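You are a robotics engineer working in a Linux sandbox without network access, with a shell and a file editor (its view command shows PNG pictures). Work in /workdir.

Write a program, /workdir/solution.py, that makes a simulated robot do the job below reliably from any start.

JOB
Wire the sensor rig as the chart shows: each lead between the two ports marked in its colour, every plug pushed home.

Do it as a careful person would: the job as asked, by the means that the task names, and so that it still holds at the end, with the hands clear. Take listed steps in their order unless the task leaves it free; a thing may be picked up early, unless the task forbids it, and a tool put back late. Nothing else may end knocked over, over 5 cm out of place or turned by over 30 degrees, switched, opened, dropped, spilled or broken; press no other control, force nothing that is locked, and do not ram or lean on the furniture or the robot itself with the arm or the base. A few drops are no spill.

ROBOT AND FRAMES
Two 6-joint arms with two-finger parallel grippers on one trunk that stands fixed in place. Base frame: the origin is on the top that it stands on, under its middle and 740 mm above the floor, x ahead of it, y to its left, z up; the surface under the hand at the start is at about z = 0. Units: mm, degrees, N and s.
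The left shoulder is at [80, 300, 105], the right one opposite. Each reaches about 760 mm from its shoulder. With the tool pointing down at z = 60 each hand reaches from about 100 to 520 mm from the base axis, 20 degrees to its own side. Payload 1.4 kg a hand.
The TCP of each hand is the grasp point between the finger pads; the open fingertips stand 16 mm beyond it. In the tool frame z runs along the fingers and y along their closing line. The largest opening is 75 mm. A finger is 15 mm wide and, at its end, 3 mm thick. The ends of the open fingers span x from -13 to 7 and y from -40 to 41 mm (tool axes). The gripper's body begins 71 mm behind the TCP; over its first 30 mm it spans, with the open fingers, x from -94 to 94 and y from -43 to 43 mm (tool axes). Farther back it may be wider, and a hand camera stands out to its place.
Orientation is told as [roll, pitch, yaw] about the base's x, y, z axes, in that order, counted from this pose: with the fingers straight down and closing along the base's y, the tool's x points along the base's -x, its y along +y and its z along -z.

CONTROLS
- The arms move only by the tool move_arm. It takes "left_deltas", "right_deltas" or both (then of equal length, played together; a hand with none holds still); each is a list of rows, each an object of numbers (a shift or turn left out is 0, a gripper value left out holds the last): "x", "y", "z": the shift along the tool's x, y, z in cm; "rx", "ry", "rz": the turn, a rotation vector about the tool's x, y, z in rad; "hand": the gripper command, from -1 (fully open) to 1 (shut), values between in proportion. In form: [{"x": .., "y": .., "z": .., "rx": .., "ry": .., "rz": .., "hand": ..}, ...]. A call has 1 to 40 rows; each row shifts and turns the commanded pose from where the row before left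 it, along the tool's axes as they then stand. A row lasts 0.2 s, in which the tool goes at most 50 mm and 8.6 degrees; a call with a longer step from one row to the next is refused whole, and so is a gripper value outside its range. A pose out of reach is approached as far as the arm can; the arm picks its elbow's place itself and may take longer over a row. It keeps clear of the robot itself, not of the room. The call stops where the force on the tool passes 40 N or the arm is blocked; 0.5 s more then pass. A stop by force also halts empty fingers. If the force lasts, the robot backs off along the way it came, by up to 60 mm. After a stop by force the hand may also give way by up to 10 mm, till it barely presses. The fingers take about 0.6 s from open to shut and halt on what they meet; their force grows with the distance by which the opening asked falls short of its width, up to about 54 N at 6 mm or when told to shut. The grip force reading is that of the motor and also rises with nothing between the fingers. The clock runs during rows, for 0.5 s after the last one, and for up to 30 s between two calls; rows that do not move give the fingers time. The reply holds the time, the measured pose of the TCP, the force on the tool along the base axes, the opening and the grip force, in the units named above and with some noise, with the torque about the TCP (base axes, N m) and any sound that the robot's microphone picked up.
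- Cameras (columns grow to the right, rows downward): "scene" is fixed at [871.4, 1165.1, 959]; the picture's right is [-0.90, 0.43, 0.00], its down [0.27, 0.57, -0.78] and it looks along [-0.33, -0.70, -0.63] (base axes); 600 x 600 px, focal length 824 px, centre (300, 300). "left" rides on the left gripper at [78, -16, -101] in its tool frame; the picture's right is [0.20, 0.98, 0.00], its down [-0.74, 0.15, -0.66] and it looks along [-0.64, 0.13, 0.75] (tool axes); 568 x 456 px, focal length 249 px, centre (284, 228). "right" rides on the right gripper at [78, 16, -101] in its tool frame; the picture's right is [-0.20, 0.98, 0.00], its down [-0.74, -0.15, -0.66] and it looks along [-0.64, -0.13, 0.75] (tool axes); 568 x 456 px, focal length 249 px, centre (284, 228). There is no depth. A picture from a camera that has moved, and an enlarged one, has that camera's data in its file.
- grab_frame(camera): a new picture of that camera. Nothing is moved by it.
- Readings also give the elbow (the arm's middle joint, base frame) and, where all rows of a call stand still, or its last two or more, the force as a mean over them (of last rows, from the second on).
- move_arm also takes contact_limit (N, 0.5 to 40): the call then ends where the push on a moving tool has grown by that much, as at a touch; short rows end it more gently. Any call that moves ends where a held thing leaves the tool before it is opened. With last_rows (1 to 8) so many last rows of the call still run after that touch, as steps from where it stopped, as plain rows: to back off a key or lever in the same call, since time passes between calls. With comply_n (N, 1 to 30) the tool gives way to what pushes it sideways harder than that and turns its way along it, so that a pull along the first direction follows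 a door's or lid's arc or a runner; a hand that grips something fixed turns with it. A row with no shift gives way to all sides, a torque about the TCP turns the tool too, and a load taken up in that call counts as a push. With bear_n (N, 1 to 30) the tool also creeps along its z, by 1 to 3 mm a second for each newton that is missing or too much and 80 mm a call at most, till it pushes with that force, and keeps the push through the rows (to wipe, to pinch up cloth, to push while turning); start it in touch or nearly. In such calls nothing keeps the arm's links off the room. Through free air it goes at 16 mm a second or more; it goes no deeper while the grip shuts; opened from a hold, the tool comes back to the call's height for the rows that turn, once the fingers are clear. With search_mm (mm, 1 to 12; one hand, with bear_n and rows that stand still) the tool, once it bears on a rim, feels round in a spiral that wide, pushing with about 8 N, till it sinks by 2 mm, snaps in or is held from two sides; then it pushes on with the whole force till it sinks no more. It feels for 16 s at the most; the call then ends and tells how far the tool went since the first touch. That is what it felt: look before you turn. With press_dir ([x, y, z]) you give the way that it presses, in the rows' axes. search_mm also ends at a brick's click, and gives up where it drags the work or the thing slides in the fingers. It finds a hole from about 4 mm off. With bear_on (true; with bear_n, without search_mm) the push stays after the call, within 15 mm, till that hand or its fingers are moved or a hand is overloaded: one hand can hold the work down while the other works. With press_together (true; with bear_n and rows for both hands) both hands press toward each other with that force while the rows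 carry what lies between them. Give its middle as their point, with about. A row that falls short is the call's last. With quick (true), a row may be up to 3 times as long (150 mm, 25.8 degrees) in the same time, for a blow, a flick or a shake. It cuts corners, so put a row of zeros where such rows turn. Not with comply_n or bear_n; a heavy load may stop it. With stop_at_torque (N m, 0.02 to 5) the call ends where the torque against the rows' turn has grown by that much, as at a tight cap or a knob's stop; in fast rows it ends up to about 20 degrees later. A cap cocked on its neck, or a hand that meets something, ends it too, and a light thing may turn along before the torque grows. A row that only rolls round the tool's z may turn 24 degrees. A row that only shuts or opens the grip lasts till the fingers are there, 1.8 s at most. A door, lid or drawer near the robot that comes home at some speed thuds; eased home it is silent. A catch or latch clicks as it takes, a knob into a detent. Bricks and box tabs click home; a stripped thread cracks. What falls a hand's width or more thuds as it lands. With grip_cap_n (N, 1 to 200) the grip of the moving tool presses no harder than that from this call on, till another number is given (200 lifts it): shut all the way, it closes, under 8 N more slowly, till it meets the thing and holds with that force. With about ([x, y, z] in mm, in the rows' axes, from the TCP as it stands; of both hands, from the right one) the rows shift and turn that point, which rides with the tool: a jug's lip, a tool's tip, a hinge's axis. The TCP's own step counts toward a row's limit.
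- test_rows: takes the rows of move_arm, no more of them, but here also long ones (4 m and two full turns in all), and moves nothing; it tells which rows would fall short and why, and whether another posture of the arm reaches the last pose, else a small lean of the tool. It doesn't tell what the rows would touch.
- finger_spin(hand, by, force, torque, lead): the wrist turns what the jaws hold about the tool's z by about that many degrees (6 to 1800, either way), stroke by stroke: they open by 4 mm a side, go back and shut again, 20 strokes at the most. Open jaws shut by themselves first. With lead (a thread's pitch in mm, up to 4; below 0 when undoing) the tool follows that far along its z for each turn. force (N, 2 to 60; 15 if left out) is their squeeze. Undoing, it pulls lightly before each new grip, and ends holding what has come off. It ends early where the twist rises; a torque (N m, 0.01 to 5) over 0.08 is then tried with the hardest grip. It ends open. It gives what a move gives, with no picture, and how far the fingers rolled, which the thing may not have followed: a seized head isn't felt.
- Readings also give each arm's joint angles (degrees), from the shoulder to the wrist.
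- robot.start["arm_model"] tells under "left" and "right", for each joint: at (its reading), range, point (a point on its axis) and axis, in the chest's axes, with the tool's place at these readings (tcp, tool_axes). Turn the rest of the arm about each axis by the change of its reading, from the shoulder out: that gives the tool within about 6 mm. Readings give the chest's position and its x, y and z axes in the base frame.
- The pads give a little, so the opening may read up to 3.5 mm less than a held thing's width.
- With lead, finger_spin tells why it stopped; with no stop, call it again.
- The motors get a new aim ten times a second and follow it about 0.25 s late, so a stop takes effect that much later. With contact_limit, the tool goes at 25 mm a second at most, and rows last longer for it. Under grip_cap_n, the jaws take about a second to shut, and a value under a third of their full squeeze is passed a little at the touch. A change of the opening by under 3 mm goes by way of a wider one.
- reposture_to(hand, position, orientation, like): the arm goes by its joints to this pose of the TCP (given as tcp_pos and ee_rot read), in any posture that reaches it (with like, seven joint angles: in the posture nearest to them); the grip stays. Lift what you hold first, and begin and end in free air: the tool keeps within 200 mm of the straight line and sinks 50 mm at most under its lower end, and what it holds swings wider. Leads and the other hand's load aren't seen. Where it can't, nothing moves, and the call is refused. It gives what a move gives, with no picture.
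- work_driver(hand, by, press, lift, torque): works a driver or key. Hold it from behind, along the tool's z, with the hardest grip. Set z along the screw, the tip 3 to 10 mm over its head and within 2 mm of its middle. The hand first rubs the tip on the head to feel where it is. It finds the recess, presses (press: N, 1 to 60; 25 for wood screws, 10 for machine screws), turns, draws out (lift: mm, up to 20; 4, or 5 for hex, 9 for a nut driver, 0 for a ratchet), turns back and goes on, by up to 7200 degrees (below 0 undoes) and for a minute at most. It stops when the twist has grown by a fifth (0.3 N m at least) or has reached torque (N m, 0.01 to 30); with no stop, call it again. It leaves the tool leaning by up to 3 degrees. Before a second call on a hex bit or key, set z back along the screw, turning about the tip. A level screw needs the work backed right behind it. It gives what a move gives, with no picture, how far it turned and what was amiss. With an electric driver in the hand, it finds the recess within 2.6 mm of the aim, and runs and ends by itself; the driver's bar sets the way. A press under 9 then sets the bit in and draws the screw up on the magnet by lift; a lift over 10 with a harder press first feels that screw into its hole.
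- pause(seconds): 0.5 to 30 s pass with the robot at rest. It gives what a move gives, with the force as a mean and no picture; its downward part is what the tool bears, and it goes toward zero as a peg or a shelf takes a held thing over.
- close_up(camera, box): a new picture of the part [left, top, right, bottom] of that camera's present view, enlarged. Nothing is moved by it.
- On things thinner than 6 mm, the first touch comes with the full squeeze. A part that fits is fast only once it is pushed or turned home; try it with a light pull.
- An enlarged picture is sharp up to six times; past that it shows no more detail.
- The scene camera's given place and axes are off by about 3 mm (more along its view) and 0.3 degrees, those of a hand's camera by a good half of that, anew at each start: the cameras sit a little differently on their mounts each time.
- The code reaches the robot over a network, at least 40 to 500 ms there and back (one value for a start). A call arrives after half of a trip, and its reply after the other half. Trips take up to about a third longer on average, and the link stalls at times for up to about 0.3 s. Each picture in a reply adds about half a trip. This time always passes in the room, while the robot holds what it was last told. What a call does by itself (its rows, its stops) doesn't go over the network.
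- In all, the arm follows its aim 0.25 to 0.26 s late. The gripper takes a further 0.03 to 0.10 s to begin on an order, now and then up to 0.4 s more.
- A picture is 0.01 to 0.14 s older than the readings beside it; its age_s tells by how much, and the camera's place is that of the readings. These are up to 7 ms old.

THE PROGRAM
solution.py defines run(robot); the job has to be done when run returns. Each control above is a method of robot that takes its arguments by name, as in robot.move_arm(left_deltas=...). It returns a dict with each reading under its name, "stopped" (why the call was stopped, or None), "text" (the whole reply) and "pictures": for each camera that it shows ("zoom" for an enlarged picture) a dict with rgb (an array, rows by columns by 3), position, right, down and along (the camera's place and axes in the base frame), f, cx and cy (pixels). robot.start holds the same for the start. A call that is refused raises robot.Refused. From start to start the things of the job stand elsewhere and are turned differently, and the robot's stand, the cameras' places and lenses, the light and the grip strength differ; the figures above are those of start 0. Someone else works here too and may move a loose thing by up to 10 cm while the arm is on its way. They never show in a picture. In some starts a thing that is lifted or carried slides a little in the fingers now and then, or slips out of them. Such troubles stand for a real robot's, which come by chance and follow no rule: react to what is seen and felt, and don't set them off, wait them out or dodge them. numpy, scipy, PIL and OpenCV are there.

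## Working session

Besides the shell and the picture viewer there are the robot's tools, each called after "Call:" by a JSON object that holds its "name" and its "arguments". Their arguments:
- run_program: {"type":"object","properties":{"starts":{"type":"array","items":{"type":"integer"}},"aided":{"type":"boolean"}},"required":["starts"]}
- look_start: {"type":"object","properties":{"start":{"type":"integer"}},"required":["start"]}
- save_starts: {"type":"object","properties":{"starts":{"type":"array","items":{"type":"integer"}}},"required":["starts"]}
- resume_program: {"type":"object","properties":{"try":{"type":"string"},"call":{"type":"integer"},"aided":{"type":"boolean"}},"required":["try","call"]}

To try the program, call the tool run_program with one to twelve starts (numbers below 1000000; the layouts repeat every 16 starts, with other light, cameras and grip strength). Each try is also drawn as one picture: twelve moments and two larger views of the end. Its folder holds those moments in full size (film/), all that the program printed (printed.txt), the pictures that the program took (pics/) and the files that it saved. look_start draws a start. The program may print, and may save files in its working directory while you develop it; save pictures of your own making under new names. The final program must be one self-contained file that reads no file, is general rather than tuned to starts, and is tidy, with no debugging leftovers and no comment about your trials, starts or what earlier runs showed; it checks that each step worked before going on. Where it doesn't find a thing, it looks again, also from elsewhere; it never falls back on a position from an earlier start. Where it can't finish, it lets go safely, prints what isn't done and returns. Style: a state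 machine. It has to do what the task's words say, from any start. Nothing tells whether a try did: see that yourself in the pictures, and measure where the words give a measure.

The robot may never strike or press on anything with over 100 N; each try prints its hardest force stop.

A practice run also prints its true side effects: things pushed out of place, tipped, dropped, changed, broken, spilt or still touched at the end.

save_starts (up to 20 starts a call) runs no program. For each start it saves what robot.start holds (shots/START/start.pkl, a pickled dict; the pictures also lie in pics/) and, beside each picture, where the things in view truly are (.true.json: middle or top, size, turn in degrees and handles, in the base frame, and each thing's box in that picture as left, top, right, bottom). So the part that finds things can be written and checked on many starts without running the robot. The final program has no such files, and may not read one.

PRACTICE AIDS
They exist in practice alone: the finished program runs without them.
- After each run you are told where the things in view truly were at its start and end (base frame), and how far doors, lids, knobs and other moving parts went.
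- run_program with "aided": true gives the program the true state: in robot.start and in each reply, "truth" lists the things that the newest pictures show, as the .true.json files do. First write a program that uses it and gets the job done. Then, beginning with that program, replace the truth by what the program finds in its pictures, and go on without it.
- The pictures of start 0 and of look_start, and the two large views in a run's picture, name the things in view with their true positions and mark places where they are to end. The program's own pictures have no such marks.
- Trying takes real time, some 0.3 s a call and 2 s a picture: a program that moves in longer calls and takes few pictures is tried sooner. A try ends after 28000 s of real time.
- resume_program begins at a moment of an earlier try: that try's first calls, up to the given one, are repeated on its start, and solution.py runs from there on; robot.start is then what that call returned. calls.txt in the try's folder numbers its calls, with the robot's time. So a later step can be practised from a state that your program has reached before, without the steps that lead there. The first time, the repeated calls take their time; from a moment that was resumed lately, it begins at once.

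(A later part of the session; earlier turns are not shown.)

```bash
cd /workdir; wc -l src/*.py dev/dbg.py; cat src/1_base.py
```

```text
  152 src/1_base.py
  251 src/2_view.py
  303 src/3_plug.py
  297 src/4_arm.py
  204 src/5_plan.py
  470 src/6_job.py
  115 dev/dbg.py
 1792 total
"""Wire the sensor rig as its chart shows.

The left arm does the work; the right one is parked out of its way.  The arm first
finds the rig and calibrates itself on the rig's ports.  It then takes each plug
from the table, turns it upright in a light grip against a side wall of the rig,
lines it up over its port and pushes until it snaps home.

Lengths are in mm, angles in degrees, forces in N.  Unless said otherwise, places
are in the rig's frame: origin on the table under the rig's middle, x along the
rows of ports, y toward the data logger, z up.
"""
from collections import namedtuple
from functools import cached_property
from itertools import product

import cv2
import numpy as np
from scipy.optimize import least_squares
from scipy.spatial.transform import Rotation

# ------------------------------------------------------------------ the parts

# A kind of plug: the body's width and thickness, the length of the metal tip,
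# and the size of the white rim round the port that takes it.
Kind = namedtuple("Kind", "width thickness tip rim")
USB = Kind(17.0, 10.0, 9.0, (6.5, 14.0))
SYNC = Kind(11.0, 11.0, 14.0, (5.4, 5.4))
POWER = Kind(12.0, 12.0, 10.0, (7.4, 7.4))
JACK = Kind(14.0, 14.0, 30.0, (8.3, 8.3))
BODY = 30.0
SLEEVE = 10.0

TOP = 40.0
PORTS = np.array([(x, 45.0, TOP) for x in (-120, -72, -24, 24, 72, 120)]
                 + [(x, -49.0, TOP) for x in (-132, -84, -24, 24, 84, 132)])
PORT_KINDS = [USB, SYNC, POWER, USB, JACK, SYNC, USB, SYNC, POWER, JACK, USB, SYNC]

# The rig's blocks as (lowest corner, highest corner).
LOGGER = np.array([(-149, 25, 0), (149, 89, TOP)])
CAMERA_A = np.array([(-153, -91, 0), (-63, -33, TOP)])
AMPLIFIER = np.array([(-45, -91, 0), (45, -33, TOP)])
CAMERA_B = np.array([(63, -91, 0), (153, -33, TOP)])
PLATE = np.array([(-175, -100, 0), (175, 100, 8.0)])
BLOCKS = (LOGGER, CAMERA_A, AMPLIFIER, CAMERA_B, PLATE)

# The chart is a view of the rig from above, drawn on a sheet that leans back.
CHART_PORTS = PORTS * [1.2, 1.2, 0.0]
CHART_LEAN = 60.0
CHART_HALF = np.array([212.0, 156.0])
CHART_GUESS = np.array([0.0, 260.0, 0.0, 0.0, 0.0])

# Each paint as (hue, tolerance of the hue, least saturation).
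PAINTS = {"red": (5, 11, 0.60), "orange": (23, 6.5, 0.70), "yellow": (47, 7, 0.66),
          "green": (122, 30, 0.38), "blue": (223, 18, 0.42), "purple": (273, 22, 0.36),
          "teal": (182, 18, 0.40)}
LEAD_COLOURS = ("red", "orange", "yellow", "green", "blue", "purple")
BARE = 1
LABELS = {colour: BARE + 1 + i for i, colour in enumerate(LEAD_COLOURS)}
# In a map of a paint, the value of pixels that tell nothing either way.
UNSURE = 0.5
WOOD = np.array([1.0, 0.82, 0.545])

UP = np.array([0.0, 0.0, 1.0])


# ------------------------------------------------------------------- geometry

def unit(v):
    v = np.asarray(v, float)
    return v / np.linalg.norm(v, axis=-1, keepdims=True)


def wrap(angle):
    return (angle + 180.0) % 360.0 - 180.0


def azimuth(v):
    return np.degrees(np.arctan2(v[..., 1], v[..., 0]))


def heading(angle):
    a = np.radians(angle)
    return np.stack([np.cos(a), np.sin(a), np.zeros_like(a)], -1)


def euler(order, *angles):
    angles = np.stack(np.broadcast_arrays(*angles), -1).astype(float)
    turns = Rotation.from_euler(order, angles.reshape(-1, len(order)), degrees=True)
    return turns.as_matrix().reshape(angles.shape[:-1] + (3, 3))


def turn_vector(R):
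    return Rotation.from_matrix(R).as_rotvec()


def frame(R=np.eye(3), p=(0.0, 0.0, 0.0)):
    """The 4 x 4 pose (or a stack of them) with these axes and this origin."""
    R, p = np.asarray(R, float), np.asarray(p, float)
    T = np.zeros(np.broadcast_shapes(R.shape[:-2], p.shape[:-1]) + (4, 4))
    T[..., :3, :3], T[..., :3, 3], T[..., 3, 3] = R, p, 1.0
    return T


def nudge(x):
    """The pose for a shift x[:3] and a rotation vector x[3:]."""
    return frame(Rotation.from_rotvec(x[3:6], degrees=True).as_matrix(), x[:3])


def shifted(T, by):
    return frame(T[..., :3, :3], T[..., :3, 3] + by)


def placed(R, point, target):
    """The pose with axes R that brings its own `point` to `target`."""
    return frame(R, target - R @ np.asarray(point, float))


def apply(T, points):
    return np.asarray(points, float) @ T[:3, :3].T + T[:3, 3]


def invert(T):
    return np.linalg.inv(T)


def between(A, B, shares):
    """Poses on the straight way from A to B."""
    spin = turn_vector(A[:3, :3].T @ B[:3, :3])
    R = A[:3, :3] @ Rotation.from_rotvec(np.outer(shares, spin)).as_matrix()
    return frame(R, A[:3, 3] + np.outer(shares, B[:3, 3] - A[:3, 3]))


def separation(A, B):
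    """The distance and the angle between two poses."""
    cosine = (np.sum(A[:3, :3] * B[:3, :3]) - 1) / 2
    return np.linalg.norm(A[:3, 3] - B[:3, 3]), np.degrees(np.arccos(np.clip(cosine, -1, 1)))


def tool_axes(facing, tilt, roll=0.0):
    """Fingers down, the camera's side toward the azimuth `facing` and lifted by `tilt`."""
    return euler("ZXY", facing, roll, -np.asarray(tilt, float)) @ np.diag([1.0, -1.0, -1.0])


def box_distance(points, box):
    beyond = np.maximum(box[0] - points, points - box[1])
    return np.linalg.norm(np.maximum(beyond, 0), axis=-1) + np.minimum(beyond.max(-1), 0)


def corners(box):
    return np.array(list(product(*box.T)))
```

```bash
cd /workdir; cat src/4_arm.py
```

```text
# -------------------------------------------------------------------- the arm

class Chain:
    """One arm's kinematics in the base frame, as its motors read it."""

    def __init__(self, model, chest):
        joints = [i for i, (low, high) in enumerate(model["range"]) if high > low]
        self.low, self.high = np.array(model["range"])[joints].T
        self.axes = unit(np.array(model["axis"])[joints])
        self.points = np.array(model["point"])[joints] + chest
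        self.home = frame(Rotation.from_matrix(np.array(model["tool_axes"]).T).as_matrix(),
                          np.add(model["tcp"], chest))
        self.start = np.array(model["at"])[joints]
        self.home, self.axes, self.points = self.unfold(-self.start)
        self.wrist = np.array([self.points[5, 0], self.points[0, 1], self.points[5, 2]])

    def unfold(self, q):
        """The tool's pose, and each joint's axis and a point on it."""
        q = np.asarray(q, float)
        T, axes, points = frame(p=np.zeros(q.shape[:-1] + (3,))), [], []
        for i, (axis, point) in enumerate(zip(self.axes, self.points)):
            axes.append(T[..., :3, :3] @ axis)
            points.append(T[..., :3, :3] @ point + T[..., :3, 3])
            K, angle = np.cross(np.eye(3), axis), np.radians(q[..., i, None, None])
            R = np.eye(3) + np.sin(angle) * K + (1 - np.cos(angle)) * (K @ K)
            T = T @ placed(R, point, point)
        return T @ self.home, np.stack(axes, -2), np.stack(points, -2)

    def forward(self, q):
        return self.unfold(q)[0]

    def inverse(self, T):
        """The left arm's joint angles for the pose; one that is too far gives a straight elbow."""
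        moved = T @ invert(self.home)
        wrist = moved[..., :3, :3] @ self.wrist + moved[..., :3, 3] - self.points[0]
        swing = -azimuth(wrist)
        M = euler("Z", swing) @ moved[..., :3, :3]
        pitch = np.arctan2(-M[..., 0, 1], -M[..., 2, 1])
        shoulder, upper, fore, hand = np.diff([*self.points[:4], self.wrist], axis=0) @ [1j, 0, 1]
        span = wrist[..., 2] + 1j * np.hypot(wrist[..., 0], wrist[..., 1]) - shoulder - hand * np.exp(1j * pitch)
        cosine = (abs(span) ** 2 - abs(upper) ** 2 - abs(fore) ** 2) / (2 * abs(upper * fore))
        elbow = np.arccos(np.clip(cosine, -1, 1)) - np.angle(fore / upper)
        lift = np.angle(span / (upper + fore * np.exp(1j * elbow)))
        rest = [lift, elbow, pitch - lift - elbow, np.arccos(np.clip(M[..., 1, 1], -1, 1)),
                np.arctan2(-M[..., 1, 0], M[..., 1, 2])]
        return wrap(np.stack([swing, *np.degrees(rest)], -1))

    def slack(self, q):
        """How far the joints are from their limits, and the elbow from being straight or folded."""
        elbow = np.minimum(q[..., 2] - STRAIGHT_ELBOW, FOLDED_ELBOW - q[..., 2])
        return np.minimum(np.minimum(q - self.low, self.high - q).min(-1), elbow)

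    def within(self, q, margin=0.5):
        return np.clip(q, self.low + margin, self.high - margin)


STRAIGHT_ELBOW, FOLDED_ELBOW = 32.0, 141.0
JOINT_STIFFNESS = np.array([80.0, 80.0, 80.0, 10.0, 10.0, 10.0])
ROW_STEP, ROW_TURN, MAX_ROWS = 45.0, 8.2, 40
FULL_OPENING = 75.0
TOOL_DOWN = np.diag([-1.0, 1.0, -1.0])
LENS = np.array([78.0, -16.0, -101.0])
# How far the calibration may stray: the stand's pose, the joints' zeros, the camera's mount.
CALIBRATION_SPREAD = np.array([30, 30, 8, 1.2, 1.2, 10] + [1.2] * 5 + [2.0] + [1.5] * 3 + [0.25] * 3)


class Blocked(Exception):
    """The arm was stopped, or could not go where it was sent."""


class Arm:
    """An arm that is moved in the rig's frame, as far as it has been calibrated to it."""

    def __init__(self, robot, side, sounds):
        self.robot, self.side, self.sounds = robot, side, sounds
        self.chain = Chain(robot.start["arm_model"][side], np.array(robot.start["chest position"]))
        self.note(robot.start)
        self.aim, self.goal, self.trim = self.read, self.q, np.zeros(3)
        self.mount = frame((invert(self.read) @ camera_pose(robot.start["pictures"][side]))[:3, :3], LENS)
        self.anchor(np.eye(4))

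    # calibration

    def anchor(self, stand):
        """Start a calibration from this guess of the base frame's pose."""
        self.stand, self.errors, self.sightings = stand, np.zeros(len(CALIBRATION_SPREAD)), []

    def base(self, errors=None):
        return nudge((self.errors if errors is None else errors)[:6]) @ self.stand

    def tool(self, q=None, errors=None):
        errors = self.errors if errors is None else errors
        return self.base(errors) @ self.chain.forward((self.q if q is None else q) + errors[6:12])

    def lens(self, errors=None):
        """The hand camera's pose in the tool's frame."""
        return self.mount @ nudge((self.errors if errors is None else errors)[12:])

    def learn(self, view, pixels):
        """Refit the calibration with ports that the hand camera sees from here."""
        self.sightings += [(self.q, PORTS[port], (pixel - view.centre) / view.focal)
                           for port, pixel in pixels.items()]
        q, ports, bearings = (np.array(column) for column in zip(*self.sightings))

        def misses(errors):
            cameras = self.tool(q, errors) @ self.lens(errors)
            local = np.einsum("nij,ni->nj", cameras[:, :3, :3], ports - cameras[:, :3, 3])
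            return np.r_[(local[:, :2] - bearings * local[:, 2:]).ravel(), errors / CALIBRATION_SPREAD]

        self.errors = least_squares(misses, self.errors, loss="soft_l1", f_scale=1.5, ftol=1e-4).x

    def joints(self, T):
        return self.chain.inverse(invert(self.base()) @ T) - self.errors[6:12]

    def foot(self):
        return apply(self.base(), self.chain.points[0]) * [1, 1, 0]

    def wrist_motors(self, T):
        """Where the fourth and the fifth joint's motors are when the tool is at this pose."""
        return apply(self.base(), self.chain.unfold(self.joints(T))[2][..., 3:5, :])

    # motion

    def note(self, reply):
        rpy = reply[self.side + "_ee_rot"]
        self.read = frame(euler("xyz", *rpy) @ TOOL_DOWN, reply[self.side + "_tcp_pos"])
        self.q = self.chain.inverse(self.read)
        self.opening = reply[self.side + "_opening"]

    def call(self, control, **arguments):
        """Use one of the robot's controls and note its reply."""
        try:
            reply = getattr(self.robot, control)(**arguments)
        except self.robot.Refused as refusal:
            raise Blocked from refusal
        self.note(reply)
        self.sounds.append(str(reply.get("heard", "")))
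        blocked = reply["stopped"] or any("out of reach" in key for key in reply)
        if blocked or control == "reposture_to":
            self.aim, self.goal, self.trim = self.read, self.q, np.zeros(3)
        if blocked:
            raise Blocked

    def play(self, rows, **options):
        for first in range(0, len(rows), MAX_ROWS):
            self.call("move_arm", **{self.side + "_deltas": rows[first:first + MAX_ROWS]}, **options)

    def reposture(self, T):
        """Let the robot find its own way to the pose."""
        q = self.chain.within(self.joints(T))
        T = self.chain.forward(q)
        angles = Rotation.from_matrix(T[:3, :3] @ TOOL_DOWN).as_euler("xyz", degrees=True)
        self.call("reposture_to", hand=self.side, position=T[:3, 3].tolist(), orientation=angles.tolist(),
                  like=np.insert(q, 2, 0.0).tolist())

    def follow(self, path, step=ROW_STEP, rest=0, lean=0.0, opening=None):
        """Go through these joint angles, with the commands beyond them by `lean`."""
        rows, last = [], self.aim
        for pose in shifted(self.chain.forward(self.chain.within(np.array(path) + lean)), self.trim):
            distance, angle = separation(last, pose)
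            count = int(max(distance / step, angle / ROW_TURN)) + 1
            for part in between(last, pose, np.arange(1, count + 1) / count):
                change = invert(last) @ part
                values = np.r_[change[:3, 3] / 10, turn_vector(change[:3, :3])]
                rows.append(dict(zip(("x", "y", "z", "rx", "ry", "rz"), values.tolist())))
                last = part
        if opening is not None:
            rows[0]["hand"] = self.hand_value(opening)
        self.aim, self.goal = last, path[-1]
        self.play(rows + [{"x": 0.0}] * rest)

    def leaning(self, q, force, point):
        """What the soft joints' commands must add for a tool's point to press with this force."""
        T, axes, points = self.chain.unfold(q)
        levers = np.cross(axes, apply(T, point) - points) / 1000
        return np.degrees(levers @ (self.base()[:3, :3].T @ force) / JOINT_STIFFNESS)

    def straight(self, start, T, step=ROW_STEP):
        distance, angle = separation(self.tool(start), T)
        count = int(max(distance / (0.95 * step), angle / (0.95 * ROW_TURN))) + 1
        poses = between(self.tool(start), T, np.arange(1, count + 1) / count)
        return list(self.chain.within(self.joints(poses)))

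    def line(self, T, step=ROW_STEP, **options):
        self.follow(self.straight(self.goal, T, step), step, **options)

    def swing(self, start, end, height):
        """A way by the joints that keeps the tool above `height`."""
        fine = self.chain.forward(start + np.linspace(0, 1, 21)[:, None] * (end - start))
        distances, angles = np.array([separation(a, b) for a, b in zip(fine, fine[1:])]).T
        work = np.r_[0, np.cumsum(np.maximum(distances / ROW_STEP, angles / ROW_TURN) + 1e-6)]
        count = int(work[-1] / 0.92) + 1
        shares = np.interp(np.arange(1, count + 1) / count * work[-1], work, np.linspace(0, 1, 21))
        poses = self.tool(start + shares[:, None] * (end - start))
        floor = min(height, self.tool(start)[2, 3], self.tool(end)[2, 3])
        poses[:, 2, 3] = np.maximum(poses[:, 2, 3], floor)
        return list(self.chain.within(self.joints(poses)))

    def raised(self, T, height, reach=1000.0):
        """Joint angles for the pose lifted to `height`, drawn in to `reach` or as far as the arm needs."""
        inward = (self.foot() - T[:3, 3]) * [1, 1, 0]
        insets = np.arange(0, 200, 10)[:, None] + max(np.linalg.norm(inward) - reach, 0)
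        q = self.joints(shifted(T, max(height - T[2, 3], 0) * UP + insets * unit(inward)))
        return self.chain.within(q[np.argmax(q[:, 2] > STRAIGHT_ELBOW + 2)], 2.0)

    def settle(self, tolerance, tries=2):
        """Work off what the soft joints lack of their goal."""
        for _ in range(tries):
            lack = (self.chain.forward(self.goal) - self.read)[:3, 3]
            if np.linalg.norm(lack) < tolerance:
                break
            if np.linalg.norm(lack) < 8.0:
                self.trim = np.clip(self.trim + 0.7 * lack, -6.0, 6.0)
            self.follow([self.goal])

    def seek(self, force, width):
        """Feel round for the hole under the held thing and push it in; True if that came to an end."""
        try:
            self.play([{"x": 0.0}], bear_n=force, search_mm=width, press_dir=(-self.tool()[2, :3]).tolist())
        except Blocked:
            return True
        return False

    def press(self, growth):
        """Push down until the force has grown by this much; the push ends with the stop."""
        try:
            for limit in (growth, 1.0, 0.5):
                self.play([dict(zip("xyz", (-0.4 * self.tool()[2, :3]).tolist()))] * 12, contact_limit=limit)
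        except Blocked:
            return
        self.reposture(self.tool())

    @staticmethod
    def hand_value(opening):
        return float(np.clip(1 - 2 * opening / FULL_OPENING, -1, 1))

    def grip(self, opening, cap=None):
        options = {} if cap is None else {"grip_cap_n": cap}
        self.play([{"hand": self.hand_value(opening)}], **options)


TABLE_STEP = 4.0
TABLE = np.stack(np.meshgrid(np.arange(-460, 461, TABLE_STEP), np.arange(-360, 201, TABLE_STEP), [3.0]), -1)[:, :, 0]


class Eyes:
    """The scene camera and the working hand's camera."""

    def __init__(self, robot, arm):
        self.robot, self.arm = robot, arm
        self.first = {name: robot.start["pictures"][name] for name in ("scene", arm.side)}
        self.gains = {name: white_balance(picture["rgb"]) for name, picture in self.first.items()}
        self.scene_pose = None
        self.table = np.zeros(TABLE.shape[:2], np.uint8)

    def view_of(self, camera, picture):
        if camera == "scene":
            pose = self.arm.base() @ camera_pose(picture) if self.scene_pose is None else self.scene_pose
        else:
            self.arm.q = self.arm.chain.inverse(camera_pose(picture) @ invert(self.arm.mount))
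            pose = self.arm.tool() @ self.arm.lens()
        rgb = cv2.transform(np.asarray(picture["rgb"]), np.diag(self.gains[camera]))
        return View(rgb, pose, picture["f"], (picture["cx"] - 0.5, picture["cy"] - 0.5))

    def field(self, camera):
        """What the camera covers from where it is now, without taking a picture."""
        picture = self.first[camera]
        if camera == "scene":
            return self.view_of(camera, picture)
        return View(picture["rgb"], self.arm.tool() @ self.arm.lens(), picture["f"],
                    (picture["cx"] - 0.5, picture["cy"] - 0.5))

    def noted(self, view):
        """Enter what the view shows in the map of the table."""
        if len(self.arm.sightings) >= 20:
            labels = view.labels_at(TABLE, TABLE_STEP / 2)
            self.table = np.where(labels > 0, labels, self.table)
        return view

    def free_table(self, points):
        """How far bare table has been seen all round these points."""
        room = cv2.distanceTransform((self.table == BARE).astype(np.uint8), cv2.DIST_L2, 5)
        return TABLE_STEP * at_pixels(room, (points - TABLE[0, 0])[..., :2] / TABLE_STEP)

    def look(self, camera):
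        return self.noted(self.view_of(camera, self.robot.grab_frame(camera=camera)["pictures"][camera]))

    def look_at(self, camera, point, radius):
        """An enlarged view of what lies within `radius` of the point."""
        field = self.field(camera)
        share = np.clip(2 * radius * field.scale(point) / field.size.min(), 1 / 6, 1)
        size = np.round(share * field.size)
        corner = np.clip(np.round(field.project(point) - size / 2), 0, field.size - size)
        reply = self.robot.close_up(camera=camera, box=[*corner.tolist(), *(corner + size).tolist()])
        return self.noted(self.view_of(camera, reply["pictures"]["zoom"]))
```

```bash
cd /workdir; cat src/5_plan.py
```

```text
# ------------------------------------------------------------------- planning

Grasp = namedtuple("Grasp", "pose above opening cost usable")
Stroke = namedtuple("Stroke", "site outside poses pivot tip contact push")

CABLE_REACH = 310.0
GRASP_TILT, GRASP_SLIDE = 5.0, -6.0
# The plug's lean from upright before and after a push against a wall, and the tool's highest tilt.
FIRST_LEAN, LAST_LEAN, LAST_TILT = 56.0, 9.0, 0.0
MOTOR_RADIUS = 58.0
# Side walls of the rig that a plug can be turned against: (x, y, azimuth into the wall).
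WALLS = [(-153, -78, 0), (153, -78, 180), (-153, -66, 0), (153, -66, 180),
         (-149, 72, 0), (149, 72, 180), (-108, -33, -90), (0, -33, -90), (108, -33, -90)]


def hand_spheres(opening):
    """The hand, its camera and the wrist as spheres (x, y, z, radius) in the tool's frame."""
    finger = np.array([(-11.5, 14.5, 1.5), (-3, 14.5, 1.5), (5.5, 14.5, 1.5), (4.5, 6, 3), (-5, 6, 3),
                       (-19, 6, 3), (3, -5, 5), (-13, -5, 5), (-31, -4, 4), (1, -20, 8), (-22, -20, 8),
                       (-50, -19, 6), (-2, -42, 12), (-36, -42, 12), (-69, -36, 8), (-88, -52, 10)])
    spheres = [(x, side * (opening / 2 + r), z, r) for side in (-1, 1) for x, z, r in finger]
    spheres += [(x, y, -78, 22) for x in (-72, -44, -16) for y in (-22, 22)]
    return np.array(spheres + [(*LENS, 21), (40, -10, -112, 10), (-44, 0, -120, 35), (-44, 0, -166, 62)])


class Room:
    """What stands round the arm, and the plans that keep clear of it."""

    def __init__(self, arm):
        self.arm = arm
        self.chart = None
        self.standing = {}

    def columns(self):
        """Round things as (foot, radius, height, lean): the robot's own parts, and plugs in ports."""
        foot, base = self.arm.foot(), self.arm.base()
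        post, other_foot = base[:3, 3], apply(base, self.arm.chain.points[0] * [1, -1, 0])
        own = [(foot, 72.0, 120.0, 0.0), (foot, 48.0, 170.0, 0.0), (other_foot, 85.0, 900.0, 0.0),
               (post, 54.0, 75.0, 0.0), (post + 19 * base[:3, 0], 30.0, 900.0, -0.315 * base[:3, 0])]
        return own + [(PORTS[port], PORT_KINDS[port].width / 2, TOP + BODY + SLEEVE + 4, 0.0)
                      for port in self.standing]

    def distance(self, points, blocks=BLOCKS):
        distances = [points[..., 2]] + [box_distance(points, block) for block in blocks]
        for foot, radius, height, lean in self.columns():
            aside = np.linalg.norm((points - foot - lean * points[..., 2:])[..., :2], axis=-1) - radius
            over = points[..., 2] - height
            distances.append(np.where(over > 0, np.hypot(np.maximum(aside, 0), over), aside))
        if self.chart is None:
            distances.append(190.0 - points[..., 1])
        else:
            sheet = np.array([[*-CHART_HALF, -120], [*CHART_HALF, 4]])
            distances.append(box_distance(apply(invert(self.chart), points), sheet))
        return np.min(distances, 0)

    def clearance(self, T, opening, blocks=BLOCKS):
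        """The gap between the hand, at each of these poses, and everything else."""
        spheres = hand_spheres(opening)
        centres = np.einsum("...ij,mj->...mi", T[..., :3, :3], spheres[:, :3]) + T[..., None, :3, 3]
        return np.minimum((self.distance(centres, blocks) - spheres[:, 3]).min(-1),
                          self.distance(self.arm.wrist_motors(T)).min(-1) - MOTOR_RADIUS)

    def slack(self, T):
        return self.arm.chain.slack(self.arm.joints(T))

    def route(self, T, height):
        """Joint angles up to `height`, across and down to the pose; drawn in where room is short."""
        arm, ways = self.arm, []
        for reach in (1000.0, 420.0, 340.0):
            up, over = arm.raised(arm.tool(arm.goal), height, reach), arm.raised(T, height, reach)
            across = arm.swing(up, over, height)
            ways.append((min(self.clearance(arm.tool(np.array(across)), arm.opening).min(), 12) + reach / 500,
                         arm.straight(arm.goal, arm.tool(up)) + across + arm.straight(over, T)))
        return max(ways, key=lambda way: way[0])[1]

    def inward(self, place):
        return azimuth(self.arm.foot() - place)

    def viewpoint(self, target, distance=230.0, slew=0.0, tilt=None, lowest=125.0):
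        """A pose from which the hand camera sees the target, clear of the fingers."""
        slews, tilts, distances = np.array(list(product(
            range(-90, 91, 15), range(-70, 31, 5), range(150, 460, 20))), float).T
        R = tool_axes(self.inward(target) + slews, tilts)
        sight = R @ unit([-0.32, 0.065, 1.0])
        poses = frame(R, target - distances[:, None] * sight - R @ LENS)
        slant = np.degrees(np.arccos(-sight[:, 2])) / 4 if tilt is None else abs(tilts - tilt)
        costs = slant + abs(distances - distance) / 8 + abs(slews - slew) / 3
        usable = np.nonzero((self.slack(poses) > 3) & (poses[:, 2, 3] > lowest))[0]
        usable = usable[np.argsort(costs[usable])][:400]
        clear = usable[self.clearance(poses[usable], FULL_OPENING) > 15]
        return poses[clear[0]] if len(clear) else None

    def grasp(self, plug, kind, refused=(), beside=np.zeros((0, 3)), like=None):
        """The best way to take a lying plug; it is `usable` if the plug can be turned from it."""
        flips, skews, tilts, rolls, slides = np.array(list(product(
            (0, 180), (0, 12, -12, 24, -24, 36, -36), range(-45, 26, 5),
            (0, 10, -10, 20, -20), (0, -5, 5))), float).T
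        axis = plug[:3, 0]
        level = euler("ZY", azimuth(axis), -np.degrees(np.arcsin(axis[2])))
        on_edge = abs(plug[:3, 1] @ level[:, 2]) > 0.85
        width = kind.thickness if on_edge else kind.width
        R = level @ euler("X", rolls) @ tool_axes(flips + skews, tilts)
        poses = placed(R, PINCH, plug[:3, 3] + (GRASP_SLIDE + slides[:, None]) * axis)
        underside = (kind.thickness + kind.width - width) / 2
        depth = (level[:, 2] @ R) @ (FINGERTIP - PINCH).T
        sink = np.maximum(depth.min(1) + underside + 2.0, -6) * np.cos(np.radians(rolls)) ** 2
        poses = shifted(poses, -sink[:, None] * level[:, 2])
        lift = unit(UP - R[:, :, 1] * R[:, 2:, 1])
        aboves = shifted(poses, 35 * lift)
        usable = (flips == 0) & (tilts >= -5)
        costs = (0.4 * abs(tilts - GRASP_TILT) + 0.9 * abs(skews) + 0.8 * abs(rolls) + 1.5 * abs(slides)
                 + 30 * ~usable + 10 * (flips > 0))
        for pose in refused:
            costs += 40 * (np.sum(R * pose[:3, :3], (1, 2)) > 2.9)
        if like is not None:
            costs += 12 * (np.sum(R * like[:3, :3], (1, 2)) < 2.8)
        reachable = np.nonzero((self.slack(poses) > 2.5) & (self.slack(aboves) > 0))[0]
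        best = None
        for chunk in np.array_split(reachable[np.argsort(costs[reachable])], len(reachable) // 200 + 1):
            if not len(chunk) or best is not None and best.cost < costs[chunk[0]]:
                break
            for gap in (8.0, 4.5):
                room = np.min([self.clearance(shifted(poses[chunk], up * lift[chunk]), width + 2 * gap)
                               for up in (8.5, 20, 35)], 0)
                x, y, _ = np.moveaxis((beside - poses[chunk, None, :3, 3]) @ R[chunk], -1, 0)
                swept = np.sum((abs(x + 3) < 12) & (abs(y) < width / 2 + gap + 3), -1)
                total = (costs[chunk] + 2 * (8 - gap) + 5 * np.maximum(5 - room, 0) + 1000 * (room < 0.5)
                         + np.minimum(1.5 * swept, 60))
                i = chunk[np.argmin(total)]
                if total.min() < (1000 if best is None else best.cost):
                    best = Grasp(poses[i], aboves[i], width + 2 * gap, total.min(), bool(usable[i]))
        return best

    def stroke(self, held, kind, tether, refused):
        """A push against a wall that swings the held plug toward the fingers' direction."""
        axis, angle = held[:3, 0], plug_angle(held)
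        pivot = held[:3, 3] + axis * np.clip((PINCH - held[:3, 3]) @ axis, -13, 13)
        tip = apply(held, tip_of(kind))
        lever = np.linalg.norm(tip - pivot)
        sites, skews, first_leans, heights, run_ups = np.array(list(product(
            range(len(WALLS)), (0, 12, -12, 24, -24), FIRST_LEAN + np.array([0, -8, 6]), (14, 18), (65, 30)))).T
        sites = sites.astype(int)
        xs, ys, intos = np.array(WALLS, float)[sites].T
        tilts = np.clip(first_leans - angle, -44, LAST_TILT)
        leans = np.radians(np.linspace(angle + tilts, LAST_LEAN, 5))[..., None]
        contacts = np.stack([xs, ys, heights], -1) - heading(intos) * (kind.rim[0] / 2 - 1)
        places = contacts + lever * (np.cos(leans) * UP - np.sin(leans) * heading(intos + skews))
        places[0] -= 10 * heading(intos)
        poses = placed(tool_axes(intos + skews, tilts), pivot, places)
        outside = shifted(poses[0], run_ups[:, None] * (0.45 * UP - heading(intos + skews)))
        room = np.minimum(self.clearance(np.array([outside, poses[0]]), self.arm.opening).min(0),
                          self.clearance(poses[2::2], self.arm.opening, ()).min(0))
        costs = (np.linalg.norm(places[0] - self.arm.tool()[:3, 3], axis=-1) / 12 + 0.4 * abs(skews)
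                 + 0.8 * abs(first_leans - FIRST_LEAN) + 2 * heights + 3 * np.maximum(7 - room, 0) - run_ups / 4
                 + 6 * np.sum(sites[:, None] == refused, -1) + 30 * (intos == -90) + 6 * (ys > 0)
                 + 1000 * ((room < 0) | (np.minimum(self.slack(poses).min(0), self.slack(outside)) < 2)))
        if tether is not None:
            costs += np.maximum(np.linalg.norm(places[0] - tether, axis=-1) - CABLE_REACH + 40, 0)
        i = np.argmin(costs)
        if costs[i] > 900:
            return None
        return Stroke(sites[i], outside[i], poses[:, i], pivot, tip, contacts[i], heading(intos[i]))

    def seating(self, held, kind, port):
        """The tool's pose that puts the held plug home in the port with the least twist, or None."""
        spins = np.arange(0, 360, 180.0 if kind is USB else 7.5)
        poses = np.array([seated(port, spin) for spin in spins]) @ invert(held)
        room = self.clearance(shifted(poses, 4 * UP), self.arm.opening + 10)
        slack = np.minimum(self.slack(poses), self.slack(shifted(poses, (kind.tip + 15) * UP)))
        twists = wrap(azimuth(poses[:, :3, 0]) - azimuth(self.arm.tool(self.arm.goal)[:3, 0]))
        costs = (abs(twists) / 8 + 2 * np.maximum(10 - room, 0) + np.maximum(10 - slack, 0)
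                 + 1000 * ((slack < 1) | (room < -2)))
        return poses[np.argmin(costs)] if costs.min() < 1000 else None

    def lay_down(self, held, kind, tether, refused, free_table):
        """A pose that lays the held plug on free table, where it can be taken well."""
        here, angle = self.arm.tool() @ held, plug_angle(held)
        level = np.clip(np.sign(angle) * 90 - angle, -45, 25)
        xs, ys, slews, tilts = np.array(list(product(range(-380, 381, 20), range(-260, 121, 20), range(-100, 101, 20),
                                                     np.unique([level, min(level, -5), level / 2]))), float).T
        places = np.stack([xs, ys, np.full_like(xs, kind.thickness / 2 + 3)], -1)
        facings = self.inward(places) + slews
        poses = placed(tool_axes(facings + 180 * (angle < 0), tilts), held[:3, 3], places)
        lowest = poses[:, 2:3, :3] @ np.vstack([FINGERTIP, *(apply(held, part) for part in PARTS[kind])]).T
        poses = shifted(poses, (1 - lowest.min(-1) - poses[:, 2:3, 3]) * UP)
        retakes = [placed(tool_axes(facings + slip, 0.0), PINCH, places) for slip in (-12, 12)]
        ways = places - here[:3, 3]
        costs = (np.linalg.norm(ways, axis=1) / 10 + abs(wrap(facings - azimuth(here[:3, 0]))) / 5
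                 + abs(wrap(facings - azimuth(ways))) / 10 + abs(slews) / 8 + abs(tilts - level) / 2
                 + np.maximum(45 - free_table(places + 8 * heading(facings)), 0))
        for place in refused:
            costs += 30 * (np.linalg.norm(places - place, axis=1) < 50)
        if tether is not None:
            spans = np.linalg.norm(places - tether, axis=1)
            costs += (np.maximum(spans - CABLE_REACH + 20, 0) + np.maximum(260 - spans, 0) / 4
                      + abs(wrap(facings - azimuth(places - tether))) / 3)
        good = (self.slack(poses) > 3) & (self.slack(retakes[0]) > 3) & (self.slack(retakes[1]) > 3)
        good &= (box_distance(places, PLATE) > 40) & (self.distance(places + 60 * UP) > 55)
        for i in np.nonzero(good)[0][np.argsort(costs[good])][:300]:
            if min(self.clearance(shifted(T[i], 12 * UP), 30.0) for T in (poses, *retakes)) > 6:
                return poses[i]
        return None
```

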